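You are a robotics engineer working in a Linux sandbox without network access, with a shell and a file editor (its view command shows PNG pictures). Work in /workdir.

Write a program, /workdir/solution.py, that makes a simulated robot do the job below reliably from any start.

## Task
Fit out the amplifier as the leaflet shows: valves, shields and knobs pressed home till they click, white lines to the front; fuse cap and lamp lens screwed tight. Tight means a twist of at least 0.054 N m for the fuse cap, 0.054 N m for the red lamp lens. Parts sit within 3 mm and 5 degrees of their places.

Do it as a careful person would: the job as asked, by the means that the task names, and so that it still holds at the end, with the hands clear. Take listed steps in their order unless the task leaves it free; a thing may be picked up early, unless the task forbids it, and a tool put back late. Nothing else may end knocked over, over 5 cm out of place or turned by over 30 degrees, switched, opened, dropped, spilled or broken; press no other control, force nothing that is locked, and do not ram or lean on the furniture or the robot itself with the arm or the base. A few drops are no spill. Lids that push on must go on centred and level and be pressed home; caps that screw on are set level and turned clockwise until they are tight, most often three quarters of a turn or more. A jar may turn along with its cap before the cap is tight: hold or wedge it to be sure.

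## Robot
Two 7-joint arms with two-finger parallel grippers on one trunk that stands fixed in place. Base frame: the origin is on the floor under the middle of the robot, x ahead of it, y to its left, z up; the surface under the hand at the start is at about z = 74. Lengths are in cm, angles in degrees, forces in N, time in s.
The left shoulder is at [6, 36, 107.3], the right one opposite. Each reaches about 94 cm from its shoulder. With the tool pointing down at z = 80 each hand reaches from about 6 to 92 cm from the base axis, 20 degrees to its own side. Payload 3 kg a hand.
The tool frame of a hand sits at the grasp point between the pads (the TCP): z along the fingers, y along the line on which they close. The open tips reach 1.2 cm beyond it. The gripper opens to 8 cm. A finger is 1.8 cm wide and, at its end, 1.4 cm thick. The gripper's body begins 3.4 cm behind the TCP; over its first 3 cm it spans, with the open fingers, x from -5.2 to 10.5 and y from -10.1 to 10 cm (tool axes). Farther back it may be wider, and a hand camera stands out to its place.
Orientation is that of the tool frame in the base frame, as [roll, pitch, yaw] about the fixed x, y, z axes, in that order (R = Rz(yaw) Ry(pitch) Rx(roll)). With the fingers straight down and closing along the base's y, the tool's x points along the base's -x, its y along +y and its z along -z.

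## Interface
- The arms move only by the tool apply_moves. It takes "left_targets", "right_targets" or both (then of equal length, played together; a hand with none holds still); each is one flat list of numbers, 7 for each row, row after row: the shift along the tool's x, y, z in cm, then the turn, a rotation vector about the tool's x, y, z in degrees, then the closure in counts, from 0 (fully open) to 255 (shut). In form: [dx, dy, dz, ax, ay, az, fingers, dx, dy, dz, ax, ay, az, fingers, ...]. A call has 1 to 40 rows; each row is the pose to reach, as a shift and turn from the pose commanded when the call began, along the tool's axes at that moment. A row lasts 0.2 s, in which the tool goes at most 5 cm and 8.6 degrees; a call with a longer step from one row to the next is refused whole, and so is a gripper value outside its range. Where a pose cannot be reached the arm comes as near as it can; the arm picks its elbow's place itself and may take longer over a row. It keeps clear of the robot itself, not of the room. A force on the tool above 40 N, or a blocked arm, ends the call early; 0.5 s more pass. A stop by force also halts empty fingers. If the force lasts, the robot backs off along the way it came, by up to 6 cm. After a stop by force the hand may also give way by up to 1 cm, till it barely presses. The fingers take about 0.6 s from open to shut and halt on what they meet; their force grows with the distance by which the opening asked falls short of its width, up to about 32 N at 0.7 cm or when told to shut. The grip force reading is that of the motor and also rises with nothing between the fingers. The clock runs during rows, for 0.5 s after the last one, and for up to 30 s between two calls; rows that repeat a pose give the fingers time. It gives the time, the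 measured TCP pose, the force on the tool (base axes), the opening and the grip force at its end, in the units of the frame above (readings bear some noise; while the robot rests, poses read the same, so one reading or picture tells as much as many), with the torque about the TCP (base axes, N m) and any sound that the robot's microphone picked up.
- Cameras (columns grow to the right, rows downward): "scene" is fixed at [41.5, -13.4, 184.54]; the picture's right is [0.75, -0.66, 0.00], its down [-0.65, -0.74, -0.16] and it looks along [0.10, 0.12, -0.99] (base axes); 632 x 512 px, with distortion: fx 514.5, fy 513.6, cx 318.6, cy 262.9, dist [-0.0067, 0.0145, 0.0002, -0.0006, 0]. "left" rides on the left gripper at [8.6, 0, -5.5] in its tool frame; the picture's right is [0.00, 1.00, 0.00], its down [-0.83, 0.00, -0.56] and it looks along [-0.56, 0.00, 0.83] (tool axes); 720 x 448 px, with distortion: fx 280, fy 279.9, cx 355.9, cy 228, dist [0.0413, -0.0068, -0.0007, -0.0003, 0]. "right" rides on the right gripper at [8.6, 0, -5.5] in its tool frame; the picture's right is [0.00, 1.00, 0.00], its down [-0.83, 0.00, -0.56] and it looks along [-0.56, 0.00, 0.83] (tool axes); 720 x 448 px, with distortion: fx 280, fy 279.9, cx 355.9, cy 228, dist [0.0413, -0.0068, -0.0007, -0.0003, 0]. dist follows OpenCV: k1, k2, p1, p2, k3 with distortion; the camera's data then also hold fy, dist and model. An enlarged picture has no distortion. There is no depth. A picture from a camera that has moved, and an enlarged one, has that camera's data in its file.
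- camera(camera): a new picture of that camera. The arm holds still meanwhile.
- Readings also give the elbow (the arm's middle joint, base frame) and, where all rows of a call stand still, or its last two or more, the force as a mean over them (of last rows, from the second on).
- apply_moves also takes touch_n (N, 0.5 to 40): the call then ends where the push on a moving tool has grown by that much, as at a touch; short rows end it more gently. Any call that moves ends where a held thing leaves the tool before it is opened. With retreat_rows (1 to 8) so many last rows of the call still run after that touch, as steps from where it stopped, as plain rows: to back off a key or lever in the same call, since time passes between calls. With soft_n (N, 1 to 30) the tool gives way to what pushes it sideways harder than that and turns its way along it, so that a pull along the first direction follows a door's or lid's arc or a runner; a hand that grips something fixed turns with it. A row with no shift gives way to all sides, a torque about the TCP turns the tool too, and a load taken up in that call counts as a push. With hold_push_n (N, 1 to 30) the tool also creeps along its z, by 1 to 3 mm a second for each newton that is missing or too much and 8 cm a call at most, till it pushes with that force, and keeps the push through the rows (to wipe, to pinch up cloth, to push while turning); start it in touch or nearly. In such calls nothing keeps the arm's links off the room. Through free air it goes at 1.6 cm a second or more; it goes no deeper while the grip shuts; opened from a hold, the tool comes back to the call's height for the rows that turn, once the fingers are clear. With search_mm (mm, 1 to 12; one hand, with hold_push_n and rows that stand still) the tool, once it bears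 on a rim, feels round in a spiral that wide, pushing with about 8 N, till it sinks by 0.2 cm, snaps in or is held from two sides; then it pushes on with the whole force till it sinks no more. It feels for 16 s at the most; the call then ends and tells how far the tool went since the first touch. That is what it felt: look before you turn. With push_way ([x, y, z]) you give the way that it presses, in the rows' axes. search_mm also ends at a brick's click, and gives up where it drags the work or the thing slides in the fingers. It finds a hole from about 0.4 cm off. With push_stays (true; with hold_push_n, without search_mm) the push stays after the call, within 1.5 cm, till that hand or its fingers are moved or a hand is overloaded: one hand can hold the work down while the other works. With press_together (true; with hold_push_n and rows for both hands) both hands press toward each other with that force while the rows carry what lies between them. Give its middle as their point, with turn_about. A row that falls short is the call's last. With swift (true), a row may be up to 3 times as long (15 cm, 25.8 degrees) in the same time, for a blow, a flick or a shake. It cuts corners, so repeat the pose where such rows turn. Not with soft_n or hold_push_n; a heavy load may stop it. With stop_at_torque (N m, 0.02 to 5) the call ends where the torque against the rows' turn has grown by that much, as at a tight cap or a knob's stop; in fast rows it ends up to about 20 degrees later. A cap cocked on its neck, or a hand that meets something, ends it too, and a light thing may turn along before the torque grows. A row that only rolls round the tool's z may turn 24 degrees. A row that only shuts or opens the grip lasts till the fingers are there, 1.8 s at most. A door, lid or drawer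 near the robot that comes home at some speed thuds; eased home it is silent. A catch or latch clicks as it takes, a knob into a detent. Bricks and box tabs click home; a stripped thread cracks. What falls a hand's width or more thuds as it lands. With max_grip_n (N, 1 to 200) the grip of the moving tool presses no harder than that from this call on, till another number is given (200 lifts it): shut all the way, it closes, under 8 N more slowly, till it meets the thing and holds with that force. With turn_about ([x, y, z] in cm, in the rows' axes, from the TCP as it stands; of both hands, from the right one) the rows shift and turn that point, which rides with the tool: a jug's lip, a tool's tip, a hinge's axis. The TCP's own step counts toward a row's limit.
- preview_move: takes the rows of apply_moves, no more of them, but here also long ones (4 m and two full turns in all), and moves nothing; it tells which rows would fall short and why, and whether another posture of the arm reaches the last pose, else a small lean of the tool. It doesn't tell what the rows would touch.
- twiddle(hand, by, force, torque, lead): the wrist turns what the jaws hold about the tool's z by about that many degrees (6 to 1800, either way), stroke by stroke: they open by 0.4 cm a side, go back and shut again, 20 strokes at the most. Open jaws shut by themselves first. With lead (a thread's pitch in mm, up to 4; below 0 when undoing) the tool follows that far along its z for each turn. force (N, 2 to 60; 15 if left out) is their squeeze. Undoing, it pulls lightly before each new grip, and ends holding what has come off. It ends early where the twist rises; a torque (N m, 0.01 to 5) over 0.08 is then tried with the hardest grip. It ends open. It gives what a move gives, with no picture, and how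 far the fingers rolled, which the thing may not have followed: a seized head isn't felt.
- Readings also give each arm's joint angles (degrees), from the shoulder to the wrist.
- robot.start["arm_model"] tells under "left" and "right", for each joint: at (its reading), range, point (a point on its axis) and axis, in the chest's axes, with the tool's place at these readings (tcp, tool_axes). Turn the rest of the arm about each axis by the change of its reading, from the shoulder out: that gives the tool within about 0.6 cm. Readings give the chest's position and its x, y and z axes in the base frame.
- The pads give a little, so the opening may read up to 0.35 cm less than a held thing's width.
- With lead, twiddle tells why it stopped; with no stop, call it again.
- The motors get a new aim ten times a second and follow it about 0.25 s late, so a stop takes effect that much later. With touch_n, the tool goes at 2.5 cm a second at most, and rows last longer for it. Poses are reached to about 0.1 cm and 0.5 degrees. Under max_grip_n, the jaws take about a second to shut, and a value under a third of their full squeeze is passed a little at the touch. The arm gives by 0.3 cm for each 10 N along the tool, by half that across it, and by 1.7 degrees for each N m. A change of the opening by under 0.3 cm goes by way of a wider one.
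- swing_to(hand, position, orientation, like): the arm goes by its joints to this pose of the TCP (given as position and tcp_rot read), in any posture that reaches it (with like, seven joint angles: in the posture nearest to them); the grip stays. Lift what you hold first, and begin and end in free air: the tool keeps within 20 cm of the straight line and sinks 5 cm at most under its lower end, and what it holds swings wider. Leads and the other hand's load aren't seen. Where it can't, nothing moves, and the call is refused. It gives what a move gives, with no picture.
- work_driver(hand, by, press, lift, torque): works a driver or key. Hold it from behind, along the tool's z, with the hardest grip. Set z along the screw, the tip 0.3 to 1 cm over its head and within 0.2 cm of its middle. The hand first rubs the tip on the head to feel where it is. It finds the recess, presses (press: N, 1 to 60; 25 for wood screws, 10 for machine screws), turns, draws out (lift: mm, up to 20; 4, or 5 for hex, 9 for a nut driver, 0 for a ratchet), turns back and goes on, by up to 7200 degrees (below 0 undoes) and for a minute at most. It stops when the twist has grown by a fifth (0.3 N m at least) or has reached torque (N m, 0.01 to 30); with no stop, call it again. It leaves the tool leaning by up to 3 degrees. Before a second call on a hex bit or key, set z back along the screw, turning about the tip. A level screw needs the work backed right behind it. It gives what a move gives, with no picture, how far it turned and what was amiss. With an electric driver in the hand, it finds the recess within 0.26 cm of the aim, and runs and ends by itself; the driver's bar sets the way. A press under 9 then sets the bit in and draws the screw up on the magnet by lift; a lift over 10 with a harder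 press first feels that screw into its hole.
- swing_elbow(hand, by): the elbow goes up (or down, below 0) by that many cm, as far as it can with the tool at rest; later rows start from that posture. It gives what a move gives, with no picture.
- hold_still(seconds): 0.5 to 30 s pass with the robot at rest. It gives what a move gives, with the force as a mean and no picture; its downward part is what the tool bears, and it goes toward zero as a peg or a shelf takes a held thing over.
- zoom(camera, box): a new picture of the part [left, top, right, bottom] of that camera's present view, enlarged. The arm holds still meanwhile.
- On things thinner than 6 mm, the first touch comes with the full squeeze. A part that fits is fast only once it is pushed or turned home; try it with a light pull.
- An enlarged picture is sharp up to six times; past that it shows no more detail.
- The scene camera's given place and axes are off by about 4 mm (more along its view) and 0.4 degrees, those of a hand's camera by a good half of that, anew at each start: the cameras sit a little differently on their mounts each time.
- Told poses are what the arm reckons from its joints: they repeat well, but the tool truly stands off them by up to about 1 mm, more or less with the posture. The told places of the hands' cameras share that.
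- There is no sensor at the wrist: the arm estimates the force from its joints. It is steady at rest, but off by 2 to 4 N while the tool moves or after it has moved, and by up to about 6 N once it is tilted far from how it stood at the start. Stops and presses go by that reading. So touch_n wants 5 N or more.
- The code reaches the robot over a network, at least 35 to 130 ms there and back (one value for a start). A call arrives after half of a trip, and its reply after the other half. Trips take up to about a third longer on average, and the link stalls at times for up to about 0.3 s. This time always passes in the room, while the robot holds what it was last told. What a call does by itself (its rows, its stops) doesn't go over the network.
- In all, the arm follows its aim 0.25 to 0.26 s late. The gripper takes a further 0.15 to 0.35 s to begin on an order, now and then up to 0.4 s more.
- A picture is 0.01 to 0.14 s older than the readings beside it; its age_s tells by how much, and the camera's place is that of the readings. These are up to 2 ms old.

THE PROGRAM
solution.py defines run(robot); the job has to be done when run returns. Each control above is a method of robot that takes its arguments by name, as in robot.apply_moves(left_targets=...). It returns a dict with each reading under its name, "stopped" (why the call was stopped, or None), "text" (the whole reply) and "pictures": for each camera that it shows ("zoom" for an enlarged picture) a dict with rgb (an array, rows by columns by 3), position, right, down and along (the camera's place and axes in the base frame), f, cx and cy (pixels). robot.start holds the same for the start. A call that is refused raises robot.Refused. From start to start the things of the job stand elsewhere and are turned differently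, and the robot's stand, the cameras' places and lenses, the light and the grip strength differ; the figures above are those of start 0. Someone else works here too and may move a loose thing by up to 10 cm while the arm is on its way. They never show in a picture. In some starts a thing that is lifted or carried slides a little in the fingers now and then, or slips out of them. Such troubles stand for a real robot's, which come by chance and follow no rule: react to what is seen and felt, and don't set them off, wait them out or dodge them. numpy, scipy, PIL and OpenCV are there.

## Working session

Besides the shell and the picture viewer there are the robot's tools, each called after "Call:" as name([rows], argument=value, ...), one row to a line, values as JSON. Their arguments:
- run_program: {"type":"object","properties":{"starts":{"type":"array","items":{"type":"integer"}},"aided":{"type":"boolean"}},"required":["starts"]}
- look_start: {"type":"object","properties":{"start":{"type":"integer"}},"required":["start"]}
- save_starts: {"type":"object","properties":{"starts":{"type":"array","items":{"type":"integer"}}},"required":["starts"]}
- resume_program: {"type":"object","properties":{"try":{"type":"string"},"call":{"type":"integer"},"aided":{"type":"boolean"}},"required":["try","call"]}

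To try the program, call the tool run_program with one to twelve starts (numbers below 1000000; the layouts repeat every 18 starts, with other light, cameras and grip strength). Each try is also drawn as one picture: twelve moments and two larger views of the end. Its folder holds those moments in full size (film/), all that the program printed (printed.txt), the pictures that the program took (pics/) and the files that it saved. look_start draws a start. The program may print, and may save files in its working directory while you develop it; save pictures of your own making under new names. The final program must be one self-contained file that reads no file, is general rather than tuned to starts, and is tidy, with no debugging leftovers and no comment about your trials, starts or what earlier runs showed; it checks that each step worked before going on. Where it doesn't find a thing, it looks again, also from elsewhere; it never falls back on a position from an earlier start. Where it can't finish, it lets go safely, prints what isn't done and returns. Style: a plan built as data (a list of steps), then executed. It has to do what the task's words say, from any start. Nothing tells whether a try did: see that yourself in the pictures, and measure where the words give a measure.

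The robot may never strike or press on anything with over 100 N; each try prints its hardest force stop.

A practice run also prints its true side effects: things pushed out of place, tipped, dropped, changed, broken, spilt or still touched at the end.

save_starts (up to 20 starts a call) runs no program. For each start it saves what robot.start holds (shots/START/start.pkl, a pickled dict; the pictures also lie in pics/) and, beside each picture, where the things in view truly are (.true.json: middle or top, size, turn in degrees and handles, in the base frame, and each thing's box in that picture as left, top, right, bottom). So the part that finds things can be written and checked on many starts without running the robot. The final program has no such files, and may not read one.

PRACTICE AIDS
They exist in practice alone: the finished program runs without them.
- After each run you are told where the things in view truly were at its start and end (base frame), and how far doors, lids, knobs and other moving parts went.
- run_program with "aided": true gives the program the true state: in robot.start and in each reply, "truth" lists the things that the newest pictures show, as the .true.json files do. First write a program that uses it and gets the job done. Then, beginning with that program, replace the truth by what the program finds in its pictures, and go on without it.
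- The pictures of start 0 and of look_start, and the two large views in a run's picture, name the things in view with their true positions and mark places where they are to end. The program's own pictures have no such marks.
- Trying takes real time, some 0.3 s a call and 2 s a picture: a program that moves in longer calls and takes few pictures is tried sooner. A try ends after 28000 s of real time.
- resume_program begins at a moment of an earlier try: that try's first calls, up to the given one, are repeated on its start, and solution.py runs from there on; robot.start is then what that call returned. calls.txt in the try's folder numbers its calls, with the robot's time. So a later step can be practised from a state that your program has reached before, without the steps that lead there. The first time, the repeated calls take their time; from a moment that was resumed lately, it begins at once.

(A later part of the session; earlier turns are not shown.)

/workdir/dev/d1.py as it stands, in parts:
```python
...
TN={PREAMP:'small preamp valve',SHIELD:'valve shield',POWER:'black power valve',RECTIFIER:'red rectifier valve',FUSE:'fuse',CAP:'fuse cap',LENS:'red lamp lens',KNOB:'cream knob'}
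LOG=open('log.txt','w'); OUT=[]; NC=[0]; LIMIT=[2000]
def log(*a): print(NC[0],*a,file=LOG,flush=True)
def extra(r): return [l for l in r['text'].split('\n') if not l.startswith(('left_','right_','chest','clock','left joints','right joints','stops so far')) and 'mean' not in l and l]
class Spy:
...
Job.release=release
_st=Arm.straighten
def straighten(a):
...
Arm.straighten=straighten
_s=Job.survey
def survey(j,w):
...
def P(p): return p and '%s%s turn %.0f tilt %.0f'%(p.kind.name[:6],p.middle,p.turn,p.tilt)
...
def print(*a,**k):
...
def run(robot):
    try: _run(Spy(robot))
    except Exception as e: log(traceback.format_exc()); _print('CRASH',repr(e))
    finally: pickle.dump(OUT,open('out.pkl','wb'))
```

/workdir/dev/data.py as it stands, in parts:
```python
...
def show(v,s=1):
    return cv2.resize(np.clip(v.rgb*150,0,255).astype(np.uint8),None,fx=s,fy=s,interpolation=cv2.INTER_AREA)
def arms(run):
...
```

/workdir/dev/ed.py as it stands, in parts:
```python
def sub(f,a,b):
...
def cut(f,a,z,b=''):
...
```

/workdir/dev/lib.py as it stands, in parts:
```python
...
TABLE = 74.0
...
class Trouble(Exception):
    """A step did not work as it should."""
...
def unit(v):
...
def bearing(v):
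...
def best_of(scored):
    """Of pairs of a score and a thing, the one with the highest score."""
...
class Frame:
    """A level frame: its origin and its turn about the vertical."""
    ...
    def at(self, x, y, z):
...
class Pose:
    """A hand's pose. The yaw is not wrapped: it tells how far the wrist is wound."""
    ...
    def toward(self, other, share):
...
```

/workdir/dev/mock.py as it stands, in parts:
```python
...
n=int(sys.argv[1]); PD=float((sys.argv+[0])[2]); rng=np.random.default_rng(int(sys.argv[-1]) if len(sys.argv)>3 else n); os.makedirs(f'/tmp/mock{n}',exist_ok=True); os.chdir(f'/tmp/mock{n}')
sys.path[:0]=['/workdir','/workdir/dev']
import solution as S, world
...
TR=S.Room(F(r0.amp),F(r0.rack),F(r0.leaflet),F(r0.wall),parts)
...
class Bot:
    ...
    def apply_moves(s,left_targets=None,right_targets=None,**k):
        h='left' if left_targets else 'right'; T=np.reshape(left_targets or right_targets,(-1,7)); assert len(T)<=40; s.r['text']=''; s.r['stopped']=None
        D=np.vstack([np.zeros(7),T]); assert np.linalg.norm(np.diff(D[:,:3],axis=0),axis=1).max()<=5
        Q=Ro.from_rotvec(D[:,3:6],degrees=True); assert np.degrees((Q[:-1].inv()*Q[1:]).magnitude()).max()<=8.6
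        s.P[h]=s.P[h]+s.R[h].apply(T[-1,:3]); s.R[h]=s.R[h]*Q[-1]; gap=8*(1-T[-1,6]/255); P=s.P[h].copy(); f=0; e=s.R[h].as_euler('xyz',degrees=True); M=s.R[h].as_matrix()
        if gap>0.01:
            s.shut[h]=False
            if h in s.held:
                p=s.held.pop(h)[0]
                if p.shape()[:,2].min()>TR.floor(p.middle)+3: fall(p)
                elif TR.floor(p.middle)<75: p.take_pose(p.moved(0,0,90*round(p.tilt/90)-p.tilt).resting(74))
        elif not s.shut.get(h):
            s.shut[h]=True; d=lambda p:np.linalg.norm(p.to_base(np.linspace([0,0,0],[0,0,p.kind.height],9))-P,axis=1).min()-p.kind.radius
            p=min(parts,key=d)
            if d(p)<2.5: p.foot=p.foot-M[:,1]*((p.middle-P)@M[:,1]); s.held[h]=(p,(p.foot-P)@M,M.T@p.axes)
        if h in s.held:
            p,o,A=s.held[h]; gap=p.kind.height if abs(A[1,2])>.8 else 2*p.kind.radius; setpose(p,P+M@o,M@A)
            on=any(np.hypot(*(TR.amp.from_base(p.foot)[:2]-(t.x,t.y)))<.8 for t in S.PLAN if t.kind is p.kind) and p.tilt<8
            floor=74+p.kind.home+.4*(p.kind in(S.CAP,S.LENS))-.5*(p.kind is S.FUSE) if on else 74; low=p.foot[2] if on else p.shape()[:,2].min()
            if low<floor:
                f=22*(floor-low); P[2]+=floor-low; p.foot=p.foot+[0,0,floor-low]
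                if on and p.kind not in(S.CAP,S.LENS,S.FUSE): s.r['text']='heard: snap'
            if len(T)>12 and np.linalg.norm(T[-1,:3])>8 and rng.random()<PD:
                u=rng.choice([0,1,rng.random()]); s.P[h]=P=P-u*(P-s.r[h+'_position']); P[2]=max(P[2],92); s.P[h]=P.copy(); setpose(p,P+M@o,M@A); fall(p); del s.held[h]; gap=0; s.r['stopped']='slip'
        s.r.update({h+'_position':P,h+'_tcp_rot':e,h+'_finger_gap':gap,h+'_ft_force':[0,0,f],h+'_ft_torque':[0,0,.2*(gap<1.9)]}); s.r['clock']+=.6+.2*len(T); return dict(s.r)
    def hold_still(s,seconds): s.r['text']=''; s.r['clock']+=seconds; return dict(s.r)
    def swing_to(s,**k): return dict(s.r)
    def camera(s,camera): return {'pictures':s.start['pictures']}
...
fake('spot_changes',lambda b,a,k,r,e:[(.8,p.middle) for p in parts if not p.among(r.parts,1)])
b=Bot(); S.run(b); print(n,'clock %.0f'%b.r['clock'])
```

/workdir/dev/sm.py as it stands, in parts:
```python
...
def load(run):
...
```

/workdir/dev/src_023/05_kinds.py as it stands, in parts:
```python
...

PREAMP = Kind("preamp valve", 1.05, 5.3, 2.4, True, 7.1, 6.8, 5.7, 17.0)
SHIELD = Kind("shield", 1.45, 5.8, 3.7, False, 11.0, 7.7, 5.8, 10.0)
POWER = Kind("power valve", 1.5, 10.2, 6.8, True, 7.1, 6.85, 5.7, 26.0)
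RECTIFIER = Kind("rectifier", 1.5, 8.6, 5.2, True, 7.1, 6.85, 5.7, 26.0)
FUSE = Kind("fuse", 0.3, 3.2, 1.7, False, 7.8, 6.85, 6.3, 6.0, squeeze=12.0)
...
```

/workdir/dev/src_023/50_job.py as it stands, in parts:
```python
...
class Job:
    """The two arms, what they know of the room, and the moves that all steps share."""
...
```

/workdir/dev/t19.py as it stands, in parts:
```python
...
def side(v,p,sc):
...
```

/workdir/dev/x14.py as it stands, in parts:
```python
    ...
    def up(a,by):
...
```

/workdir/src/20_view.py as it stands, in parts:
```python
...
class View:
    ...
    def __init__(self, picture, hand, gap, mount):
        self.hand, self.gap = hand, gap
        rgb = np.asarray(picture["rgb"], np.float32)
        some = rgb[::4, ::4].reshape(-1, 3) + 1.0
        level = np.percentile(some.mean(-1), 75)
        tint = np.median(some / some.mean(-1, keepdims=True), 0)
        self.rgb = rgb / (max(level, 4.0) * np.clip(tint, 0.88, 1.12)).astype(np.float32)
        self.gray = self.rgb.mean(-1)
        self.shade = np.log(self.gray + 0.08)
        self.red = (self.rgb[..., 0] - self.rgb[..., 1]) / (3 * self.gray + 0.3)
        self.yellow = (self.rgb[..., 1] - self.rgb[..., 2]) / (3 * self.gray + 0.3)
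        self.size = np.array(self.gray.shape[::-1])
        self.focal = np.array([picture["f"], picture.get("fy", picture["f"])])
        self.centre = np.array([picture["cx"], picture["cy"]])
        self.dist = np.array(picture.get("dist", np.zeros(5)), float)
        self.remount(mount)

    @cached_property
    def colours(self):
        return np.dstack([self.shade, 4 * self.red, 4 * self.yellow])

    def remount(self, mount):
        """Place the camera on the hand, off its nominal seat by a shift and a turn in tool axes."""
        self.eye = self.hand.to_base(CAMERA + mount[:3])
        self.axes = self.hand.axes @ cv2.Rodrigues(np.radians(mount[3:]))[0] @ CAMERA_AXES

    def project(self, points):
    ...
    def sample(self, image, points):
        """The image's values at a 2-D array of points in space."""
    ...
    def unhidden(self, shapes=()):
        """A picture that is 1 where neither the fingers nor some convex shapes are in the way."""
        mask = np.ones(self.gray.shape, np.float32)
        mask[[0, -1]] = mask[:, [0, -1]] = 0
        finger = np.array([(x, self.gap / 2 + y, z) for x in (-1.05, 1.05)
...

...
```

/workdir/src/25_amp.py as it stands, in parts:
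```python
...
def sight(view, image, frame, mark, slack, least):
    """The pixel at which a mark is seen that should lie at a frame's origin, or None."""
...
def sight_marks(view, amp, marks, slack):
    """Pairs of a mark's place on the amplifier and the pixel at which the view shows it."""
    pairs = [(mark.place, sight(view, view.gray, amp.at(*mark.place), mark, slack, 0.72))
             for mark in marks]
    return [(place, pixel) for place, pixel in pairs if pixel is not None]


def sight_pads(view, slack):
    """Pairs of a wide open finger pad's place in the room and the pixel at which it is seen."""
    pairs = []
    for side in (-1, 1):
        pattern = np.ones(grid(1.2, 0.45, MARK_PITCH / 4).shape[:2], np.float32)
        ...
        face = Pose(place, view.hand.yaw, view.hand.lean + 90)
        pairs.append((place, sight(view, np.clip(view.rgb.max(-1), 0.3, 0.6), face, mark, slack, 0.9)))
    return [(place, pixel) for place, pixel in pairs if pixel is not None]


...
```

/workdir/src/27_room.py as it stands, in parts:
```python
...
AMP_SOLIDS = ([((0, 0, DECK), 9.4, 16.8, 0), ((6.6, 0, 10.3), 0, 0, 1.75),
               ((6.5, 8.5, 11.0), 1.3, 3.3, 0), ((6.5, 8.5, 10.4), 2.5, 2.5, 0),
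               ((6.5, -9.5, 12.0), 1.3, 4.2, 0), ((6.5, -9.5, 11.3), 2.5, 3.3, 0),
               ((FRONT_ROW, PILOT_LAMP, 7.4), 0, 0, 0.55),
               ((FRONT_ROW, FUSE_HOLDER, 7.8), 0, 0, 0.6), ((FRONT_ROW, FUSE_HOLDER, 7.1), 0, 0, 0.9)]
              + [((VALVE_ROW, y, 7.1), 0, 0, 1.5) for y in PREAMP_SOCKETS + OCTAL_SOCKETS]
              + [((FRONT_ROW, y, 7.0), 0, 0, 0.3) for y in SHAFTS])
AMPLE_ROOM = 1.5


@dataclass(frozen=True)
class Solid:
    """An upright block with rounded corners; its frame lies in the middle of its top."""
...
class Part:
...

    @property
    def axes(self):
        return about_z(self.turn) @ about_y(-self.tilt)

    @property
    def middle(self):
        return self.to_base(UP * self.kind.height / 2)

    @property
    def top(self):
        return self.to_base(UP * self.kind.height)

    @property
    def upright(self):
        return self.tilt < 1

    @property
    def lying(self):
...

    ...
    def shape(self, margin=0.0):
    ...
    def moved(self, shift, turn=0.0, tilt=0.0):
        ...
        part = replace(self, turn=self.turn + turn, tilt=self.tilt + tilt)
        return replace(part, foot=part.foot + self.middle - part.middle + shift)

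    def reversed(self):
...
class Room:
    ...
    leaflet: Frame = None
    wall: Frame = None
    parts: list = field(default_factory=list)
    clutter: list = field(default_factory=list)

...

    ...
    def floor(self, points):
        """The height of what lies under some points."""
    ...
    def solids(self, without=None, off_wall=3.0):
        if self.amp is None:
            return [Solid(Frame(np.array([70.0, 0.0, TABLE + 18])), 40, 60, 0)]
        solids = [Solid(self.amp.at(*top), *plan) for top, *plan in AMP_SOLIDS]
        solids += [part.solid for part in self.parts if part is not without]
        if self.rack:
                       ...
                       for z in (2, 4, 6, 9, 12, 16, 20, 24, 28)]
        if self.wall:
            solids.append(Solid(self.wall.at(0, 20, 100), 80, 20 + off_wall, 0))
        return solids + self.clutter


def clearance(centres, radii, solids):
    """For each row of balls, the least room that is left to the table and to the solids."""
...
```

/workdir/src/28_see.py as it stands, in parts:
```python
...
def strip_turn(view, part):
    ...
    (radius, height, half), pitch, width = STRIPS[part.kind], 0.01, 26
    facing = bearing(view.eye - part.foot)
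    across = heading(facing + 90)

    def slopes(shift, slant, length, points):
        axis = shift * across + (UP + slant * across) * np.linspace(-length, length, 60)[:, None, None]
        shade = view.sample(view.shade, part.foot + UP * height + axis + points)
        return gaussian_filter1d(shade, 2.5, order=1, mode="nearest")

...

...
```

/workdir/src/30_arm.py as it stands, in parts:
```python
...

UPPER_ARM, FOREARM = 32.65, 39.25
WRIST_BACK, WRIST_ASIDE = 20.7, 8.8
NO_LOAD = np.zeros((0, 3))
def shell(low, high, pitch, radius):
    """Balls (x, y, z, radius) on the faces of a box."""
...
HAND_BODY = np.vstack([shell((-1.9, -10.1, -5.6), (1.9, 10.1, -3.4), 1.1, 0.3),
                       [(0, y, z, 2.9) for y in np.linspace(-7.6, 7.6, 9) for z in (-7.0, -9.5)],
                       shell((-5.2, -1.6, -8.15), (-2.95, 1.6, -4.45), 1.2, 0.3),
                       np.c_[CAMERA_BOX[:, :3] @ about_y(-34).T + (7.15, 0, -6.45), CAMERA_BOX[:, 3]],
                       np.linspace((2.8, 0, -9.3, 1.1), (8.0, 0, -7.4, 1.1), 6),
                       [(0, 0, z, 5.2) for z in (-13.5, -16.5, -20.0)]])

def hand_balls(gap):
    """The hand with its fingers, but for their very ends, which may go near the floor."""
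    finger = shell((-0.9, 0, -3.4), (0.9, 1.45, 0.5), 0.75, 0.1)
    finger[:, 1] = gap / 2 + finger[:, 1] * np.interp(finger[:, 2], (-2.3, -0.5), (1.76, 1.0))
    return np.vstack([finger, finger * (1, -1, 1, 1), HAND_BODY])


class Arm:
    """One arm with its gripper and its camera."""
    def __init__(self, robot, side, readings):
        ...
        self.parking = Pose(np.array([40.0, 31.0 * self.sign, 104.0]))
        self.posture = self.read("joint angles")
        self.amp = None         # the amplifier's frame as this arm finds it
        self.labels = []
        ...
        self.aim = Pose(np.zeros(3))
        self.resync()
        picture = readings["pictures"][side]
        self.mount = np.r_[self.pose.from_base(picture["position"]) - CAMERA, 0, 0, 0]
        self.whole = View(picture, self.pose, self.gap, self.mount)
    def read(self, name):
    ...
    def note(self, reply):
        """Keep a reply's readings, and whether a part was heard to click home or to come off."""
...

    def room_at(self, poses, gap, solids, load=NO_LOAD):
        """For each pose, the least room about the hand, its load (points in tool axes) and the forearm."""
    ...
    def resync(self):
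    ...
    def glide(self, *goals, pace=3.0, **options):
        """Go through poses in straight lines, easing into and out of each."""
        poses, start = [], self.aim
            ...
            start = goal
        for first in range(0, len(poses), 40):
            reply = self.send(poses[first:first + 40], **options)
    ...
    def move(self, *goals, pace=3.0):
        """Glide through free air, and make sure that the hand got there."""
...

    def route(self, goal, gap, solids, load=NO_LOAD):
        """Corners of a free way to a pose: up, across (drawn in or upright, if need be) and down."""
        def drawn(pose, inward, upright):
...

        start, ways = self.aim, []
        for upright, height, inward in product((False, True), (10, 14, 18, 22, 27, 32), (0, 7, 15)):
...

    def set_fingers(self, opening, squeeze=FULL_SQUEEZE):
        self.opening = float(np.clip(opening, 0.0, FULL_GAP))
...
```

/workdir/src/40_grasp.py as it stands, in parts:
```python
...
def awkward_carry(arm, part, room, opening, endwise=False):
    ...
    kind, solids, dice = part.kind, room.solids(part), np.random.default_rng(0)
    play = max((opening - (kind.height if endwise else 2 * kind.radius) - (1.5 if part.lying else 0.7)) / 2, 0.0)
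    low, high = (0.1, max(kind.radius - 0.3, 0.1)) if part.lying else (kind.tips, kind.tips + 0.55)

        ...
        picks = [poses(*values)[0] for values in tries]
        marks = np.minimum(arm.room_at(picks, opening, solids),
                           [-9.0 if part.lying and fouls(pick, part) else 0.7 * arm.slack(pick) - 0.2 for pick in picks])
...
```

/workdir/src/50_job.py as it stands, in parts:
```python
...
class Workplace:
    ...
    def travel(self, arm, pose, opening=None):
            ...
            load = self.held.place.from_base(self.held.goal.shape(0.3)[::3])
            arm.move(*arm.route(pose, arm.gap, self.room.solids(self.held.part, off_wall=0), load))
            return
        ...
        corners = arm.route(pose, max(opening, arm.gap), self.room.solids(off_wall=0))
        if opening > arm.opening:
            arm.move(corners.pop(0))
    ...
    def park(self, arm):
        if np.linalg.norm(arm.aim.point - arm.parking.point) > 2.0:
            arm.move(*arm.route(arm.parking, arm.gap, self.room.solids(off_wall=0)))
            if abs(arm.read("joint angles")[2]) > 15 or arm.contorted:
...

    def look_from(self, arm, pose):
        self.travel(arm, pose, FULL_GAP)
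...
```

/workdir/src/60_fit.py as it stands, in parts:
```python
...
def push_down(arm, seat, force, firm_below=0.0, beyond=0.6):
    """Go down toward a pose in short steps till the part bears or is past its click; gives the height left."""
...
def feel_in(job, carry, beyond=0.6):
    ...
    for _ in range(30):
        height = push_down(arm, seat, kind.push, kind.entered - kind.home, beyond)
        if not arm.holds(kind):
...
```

```bash
cd /workdir && cat > /tmp/e.py <<'E'
import sys; sys.path.insert(0,'/workdir/dev')
from ed import *
# leaner views
cut('src/20_view.py','        rgb = np.asarray(picture["rgb"], np.float32)','        self.focal','''        self.pixels = np.asarray(picture["rgb"])
        some = self.pixels[::4, ::4].reshape(-1, 3) + 1.0
        level = np.percentile(some.mean(-1), 75)
        tint = np.median(some / some.mean(-1, keepdims=True), 0)
        self.gain = np.float32(1 / (max(level, 4.0) * np.clip(tint, 0.88, 1.12)))
        r, g, b = cv2.split(np.float32(self.pixels) * self.gain)
        total = r + g + b + 0.3
        self.colours = np.dstack([np.log(total / 3 - 0.02), 4 * (r - g) / total, 4 * (g - b) / total])
        self.size = np.array(total.shape[::-1])
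''')
cut('src/20_view.py','    @cached_property\n    def colours','    def remount','''    @property
    def shade(self):
        return self.colours[..., 0].copy()

    @property
    def gray(self):
        return np.exp(self.colours[..., 0]) - 0.08

    @property
    def red(self):
        return self.colours[..., 1] / 4

    @property
    def yellow(self):
        return self.colours[..., 2] / 4

''')
sub('src/20_view.py','np.ones(self.gray.shape, np.float32)','np.ones(self.size[::-1], np.float32)')
sub('src/25_amp.py','''    pairs = [(mark.place, sight(view, view.gray, amp.at(*mark.place), mark, slack, 0.72))
             for mark in marks]''','''    image = view.gray
    pairs = [(mark.place, sight(view, image, amp.at(*mark.place), mark, slack, 0.72)) for mark in marks]''')
sub('src/25_amp.py','''    pairs = []
    for side''','''    image, pairs = np.clip(np.float32(view.pixels * view.gain).max(-1), 0.3, 0.6), []
    for side''')
sub('src/25_amp.py','np.clip(view.rgb.max(-1), 0.3, 0.6)','image')
sub('src/28_see.py','''    facing = bearing(view.eye - part.foot)
''','''    image, facing = view.shade, bearing(view.eye - part.foot)
''')
sub('src/28_see.py','shade = view.sample(view.shade, part.foot','shade = view.sample(image, part.foot')
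sub('dev/data.py','v.rgb*150','v.pixels*v.gain*150')
# valves are let go only when they are in
sub('src/05_kinds.py','7.1, 6.8, 5.7','7.1, 6.1, 5.7')
sub('src/05_kinds.py','6.8, True, 7.1, 6.85','6.8, True, 7.1, 6.25')
sub('src/05_kinds.py','5.2, True, 7.1, 6.85','5.2, True, 7.1, 6.25')
sub('src/60_fit.py','push_down(arm, seat, kind.push, kind.entered - kind.home, beyond)','push_down(arm, seat, kind.push, kind.mouth - kind.home - 0.25, beyond)')
# the wall
sub('src/27_room.py','''    wall: Frame = None
''','''    wall: Frame = NEAREST_WALL
''')
sub('src/27_room.py','''AMPLE_ROOM = 1.5
''','''AMPLE_ROOM = 1.5
# Till it is seen, the wall on the left is taken to stand as near as the shoulder lets it.
NEAREST_WALL = Frame(np.array([60.0, 52.0, TABLE]))
''')
cut('src/27_room.py','        if self.amp is None:','        solids += [part.solid','''        solids = [Solid(self.wall.at(0, 20, 100), 120, 20 + off_wall, 0)] if self.wall else []
        if self.amp is None:
            return solids + [Solid(Frame(np.array([70.0, 0.0, TABLE + 18])), 40, 60, 0)]
        solids += [Solid(self.amp.at(*top), *plan) for top, *plan in AMP_SOLIDS]
''')
cut('src/27_room.py','        if self.wall:\n            solids.append','        return solids + self.clutter')
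# the linkage
sub('src/30_arm.py','''def hand_balls(gap):
    """The hand with its fingers, but for their very ends, which may go near the floor."""
    finger = shell((-0.9, 0, -3.4), (0.9, 1.45, 0.5), 0.75, 0.1)
    finger[:, 1] = gap / 2 + finger[:, 1] * np.interp(finger[:, 2], (-2.3, -0.5), (1.76, 1.0))
    return np.vstack([finger, finger * (1, -1, 1, 1), HAND_BODY])
''','''def hand_balls(gaps):
    """The hand with its fingers at one or more gaps, but for their very ends, which may go near the floor."""
    finger = shell((-0.9, 0, -3.4), (0.9, 1.45, 0.5), 0.75, 0.1)
    finger[:, 1] *= np.interp(finger[:, 2], (-2.3, -0.5), (1.76, 1.0))
    fingers = np.vstack([finger + (0, gap / 2, 0, 0) for gap in np.atleast_1d(gaps)])
    return np.vstack([fingers, fingers * (1, -1, 1, 1), HAND_BODY])


def eased(corners, pace=3.0):
    """Poses, one a row, on straight lines through some corners, easing into and out of each."""
    poses = []
    for start, goal in zip(corners, corners[1:]):
        turn = math.hypot(goal.yaw - start.yaw, goal.lean - start.lean, goal.roll - start.roll)
        count = max(1, math.ceil(1.5 * max(math.dist(goal.point, start.point) / pace, turn / 7.5)))
        poses += [start.toward(goal, s * s * (3 - 2 * s)) for s in np.arange(1, count + 1) / count]
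    return poses


class Linkage:
    """The joints of an arm, to foresee the postures that it takes."""

    def __init__(self, model, chest):
        self.joints = list(zip(model["at"], np.array(model["point"]), unit(np.array(model["axis"]))))
        self.tcp, self.tool_axes = np.array(model["tcp"]), np.array(model["tool_axes"]).T
        self.low, self.high = np.array(model["range"]).T
        self.chest = np.array(chest)

    def lay_out(self, posture):
        """The joints' points and axes, and the tool's point and axes."""
        turn, shift, points, axes = np.eye(3), self.chest, [], []
        for angle, (zero, point, axis) in zip(posture, self.joints):
            points.append(turn @ point + shift)
            axes.append(turn @ axis)
            more = cv2.Rodrigues(axes[-1] * math.radians(angle - zero))[0]
            turn, shift = more @ turn, more @ (shift - points[-1]) + points[-1]
        return np.array(points), np.array(axes), turn @ self.tcp + shift, turn @ self.tool_axes

    def follow(self, posture, poses, twist=None):
        """The postures along some poses as the joints move least, or with the upper arm held at a twist."""
        postures = [np.array(posture, float)]
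        for pose in poses:
            points, axes, tcp, tool_axes = self.lay_out(postures[-1])
            rates = np.c_[np.cross(axes, tcp - points) / 100, axes]
            if twist is not None:
                rates[2], postures[-1][2] = 0, twist
            miss = np.r_[(pose.point - tcp) / 100, cv2.Rodrigues(pose.axes @ tool_axes.T)[0].ravel()]
            step = rates @ np.linalg.solve(rates.T @ rates + 1e-4 * np.eye(6), miss)
            postures.append(postures[-1] + np.clip(np.degrees(step), -25, 25))
        return np.array(postures[1:])

    def strain(self, posture, corners, solids):
        """How badly a way goes from a posture: the elbow near something, joints at their ends or wound up."""
        postures = self.follow(posture, eased(corners))
        elbows = np.array([self.lay_out(posture)[0][3] for posture in postures])
        return (AMPLE_ROOM - clearance(elbows[:, None], np.array([ELBOW_RADIUS]), solids).min()
                + max((postures - self.high).max(), (self.low - postures).max(), 0) / 5
                + max(abs(postures[-1, 2]) - 25, 0) / 15 + max(abs(postures[-1, 4]) - 100, 0) / 15)
''')
sub('src/30_arm.py','UPPER_ARM, FOREARM = 32.65, 39.25','UPPER_ARM, FOREARM, ELBOW_RADIUS = 32.65, 39.25, 13.0')
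sub('src/30_arm.py','''        self.posture = self.read("joint angles")
''','''        self.linkage = Linkage(readings["arm_model"][side], readings["chest position"])
''')
sub('src/30_arm.py','''        self.resync()
        picture''','''        self.resync()
        self.first_pose, self.first_posture = self.pose, self.read("joint angles")
        picture''')
cut('src/30_arm.py','    @property\n    def contorted','    def room_at')
cut('src/30_arm.py','        """Go through poses in straight lines','        for first in range','''        poses = eased([self.aim, *goals], pace)
''')
sub('src/30_arm.py','''        self.resync()
        if stopped or''','''        if stopped and "blocked" in stopped:
            with suppress(self.robot.Refused):
                self.note(self.robot.swing_elbow(hand=self.side, by=10))
        self.resync()
        if stopped or''')
sub('src/30_arm.py','''    def route(self, goal, gap, solids, load=NO_LOAD):
        """Corners of a free way to a pose: up''','''    def route(self, start, goal, gap, solids, load):
        """Corners of a free way between two poses: up''')
sub('src/30_arm.py','start, ways = self.aim, []','ways = []')
sub('src/30_arm.py','''    def set_fingers(''','''    def set_out(self, goal, gap, solids, load=NO_LOAD):
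        """The corners of the way to a pose. If it would strain the arm, that first takes a better posture."""
        start, route = self.aim, partial(self.route, gap=gap, solids=solids, load=load)
        corners = route(start, goal)
        strain = self.linkage.strain(self.read("joint angles"), [start, *corners], solids)
        if strain < 0.5:
            return corners
        inward = start.toward(self.parking, 12 / max(math.dist(start.point[:2], self.parking.point[:2]), 12))
        aloft = Pose(np.r_[inward.point[:2], max(start.point[2], TABLE + 28)], inward.yaw)
        onward = route(aloft, goal)
        postures = [self.linkage.follow(self.first_posture, eased([self.first_pose, *[aloft] * 8]), twist)[-1]
                    for twist in (0, 12, -12, 24, -24, 40, -40)]
        gain, posture = best_of((strain - self.linkage.strain(posture, [aloft, *onward], solids), posture)
                                for posture in postures)
        if gain < 0.4:
            return corners
        self.move(*route(start, aloft))
        with suppress(self.robot.Refused):
            self.note(self.robot.swing_to(hand=self.side, position=self.read("position").tolist(),
                                          orientation=self.read("tcp_rot").tolist(), like=posture.tolist()))
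        self.resync()
        if self.linkage.strain(self.read("joint angles"), [self.aim, *onward], solids) > strain - gain + 2.0:
            raise Trouble(f"the {self.side} arm does not take a better posture")
        return onward

    def set_fingers(''')
cut('src/50_job.py','            arm.move(*arm.route(pose, arm.gap','        if opening > arm.opening','''            arm.move(*arm.set_out(pose, arm.gap, self.room.solids(self.held.part, off_wall=0), load))
            return
        opening = opening or arm.opening
        corners = arm.set_out(pose, max(opening, arm.gap), self.room.solids(off_wall=0))
''')
cut('src/50_job.py','            arm.move(*arm.route(arm.parking','    def look_from','''            arm.move(*arm.set_out(arm.parking, arm.gap, self.room.solids(off_wall=0)))

''')
sub('src/40_grasp.py','arm.room_at(picks, opening, solids)','arm.room_at(picks, gaps, solids)')
sub('src/40_grasp.py','''    play = max((opening - (kind.height if endwise else 2 * kind.radius) - (1.5 if part.lying else 0.7)) / 2, 0.0)
''','''    width = kind.height if endwise else 2 * kind.radius
    gaps = np.linspace(opening, width, math.ceil((opening - width) / 2))
    play = max((opening - width - (1.5 if part.lying else 0.7)) / 2, 0.0)
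''')
cut('dev/d1.py','_st=Arm.straighten','_s=Job.survey','''_so=Arm.set_out
def set_out(a,g,gap,solids,*k):
    q=a.read('joint angles'); n=NC[0]; t=a.readings['clock']; c=_so(a,g,gap,solids,*k); s=a.linkage.strain(a.read('joint angles'),[a.aim,*c],solids)
    if NC[0]>n or s>.5: log('  SWING',a.side[0],q.round(),a.read('joint angles').round(),'%.0fs strain %.1f'%(a.readings['clock']-t,s))
    return c
Arm.set_out=set_out
_ti=Trouble.__init__
def _tinit(s,*a): _ti(s,*a); log('  RAISE',*a)
Trouble.__init__=_tinit
''')
sub('dev/d1.py',"            return r\n","            if 'left_elbow' in r and r['left_elbow'][1]>EY[0]+.5: EY[0]=r['left_elbow'][1]; log('  ELBOW',EY[0])\n            return r\n")
sub('dev/d1.py',"LIMIT=[2000]","LIMIT=[2000]; EY=[38]")
sub('dev/d1.py',"    finally: pickle","    finally: import resource; u=resource.getrusage(0); log('MEM',u.ru_maxrss//1024,'CPU',round(u.ru_utime)); pickle")
sub('dev/d1.py',"'stops so far')","'stops so far','hardest press')")
# mock follows joints
sub('dev/mock.py',"        s.P[h]=s.P[h]+s.R[h].apply","        s.r[h+'_joint angles']=LK[h].follow(s.r[h+'_joint angles'],[types.SimpleNamespace(point=s.P[h]+s.R[h].apply(t[:3]),axes=(s.R[h]*q).as_matrix()) for t,q in zip(T,Q[1:])]); watch(h,s.r[h+'_joint angles']); s.r[h+'_joint angles']=s.r[h+'_joint angles'][-1]\n        s.P[h]=s.P[h]+s.R[h].apply")
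sub('dev/mock.py',"    def swing_to(s,**k): return dict(s.r)","    def swing_to(s,hand,like,**k): s.r[hand+'_joint angles']=like; ST['swings']+=1; return dict(s.r)")
sub('dev/mock.py',"b=Bot(); S.run(b); print(n,'clock %.0f'%b.r['clock'])",'''b=Bot(); LK={h:S.Linkage(b.start['arm_model'][h],b.start['chest position']) for h in('left','right')}; ST=dict(swings=0,wall=99,over={})
def watch(h,Q):
    if h=='left': ST['wall']=round(min(ST['wall'],*[float(TR.wall.origin[1]-LK[h].lay_out(q)[0][3][1]) for q in Q]),1)
    o=np.maximum(Q-LK[h].high,LK[h].low-Q).max(0)
    if o.max()>0: k=h[0]+str(o.argmax()+1); ST['over'][k]=max(ST['over'].get(k,0),round(o.max())); hasattr(S,'log') and S.log('OVER',k,o.max())
S.run(b); import resource; print(n,'clock %.0f'%b.r['clock'],ST,'MB',resource.getrusage(0).ru_maxrss//1024)''')
E
python3 /tmp/e.py; ./build.sh dev/d1.py; cd dev; python3 - <<'E'
from data import *
D,M=pickle.load(open('/workdir/runs/025_start8/out.pkl','rb')); L=Linkage(M['left'],[0,0,107.29]); print(L.low,L.high)
for d in D[20:60:13]: P,X,t,R=L.lay_out(d[5]); print(P[3]-d[6],t-d[2])
E
cd ..; export OMP_NUM_THREADS=1 OPENBLAS_NUM_THREADS=1; time (echo 13 0 | xargs -n1 -P2 sh -c 'timeout 350 python3 dev/mock.py $0 2>&1 | tail -5')
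```

```text
[-164.  -99. -164.    6. -164.  -33. -209.] [164.  99. 164. 174. 164. 179. 119.]
[ 0.06 -0.02  0.01] [-0.04  0.03 -0.09]
[-0.02 -0.    0.04] [ 0.   -0.01 -0.02]
[ 0.06 -0.04 -0.02] [ 0.03  0.02 -0.01]
[-0.02 -0.01  0.02] [0.06 0.05 0.03]
All parts are fitted.
13 clock 1432 {'swings': 6, 'wall': 15.4, 'over': {}} MB 322
All parts are fitted.
0 clock 1393 {'swings': 5, 'wall': 15.0, 'over': {'r3': 2}} MB 959
real	2m22.120s
user	3m52.701s
sys	0m9.640s
```

```bash
cd /workdir && wc -l src/*.py
```

```text
   45 src/00_head.py
   26 src/05_kinds.py
  105 src/10_geom.py
  156 src/20_view.py
  139 src/25_amp.py
  161 src/27_room.py
  202 src/28_see.py
  125 src/29_stray.py
  319 src/30_arm.py
  184 src/40_grasp.py
  220 src/50_job.py
  172 src/55_job.py
  144 src/60_fit.py
   39 src/90_plan.py
 2037 total
```

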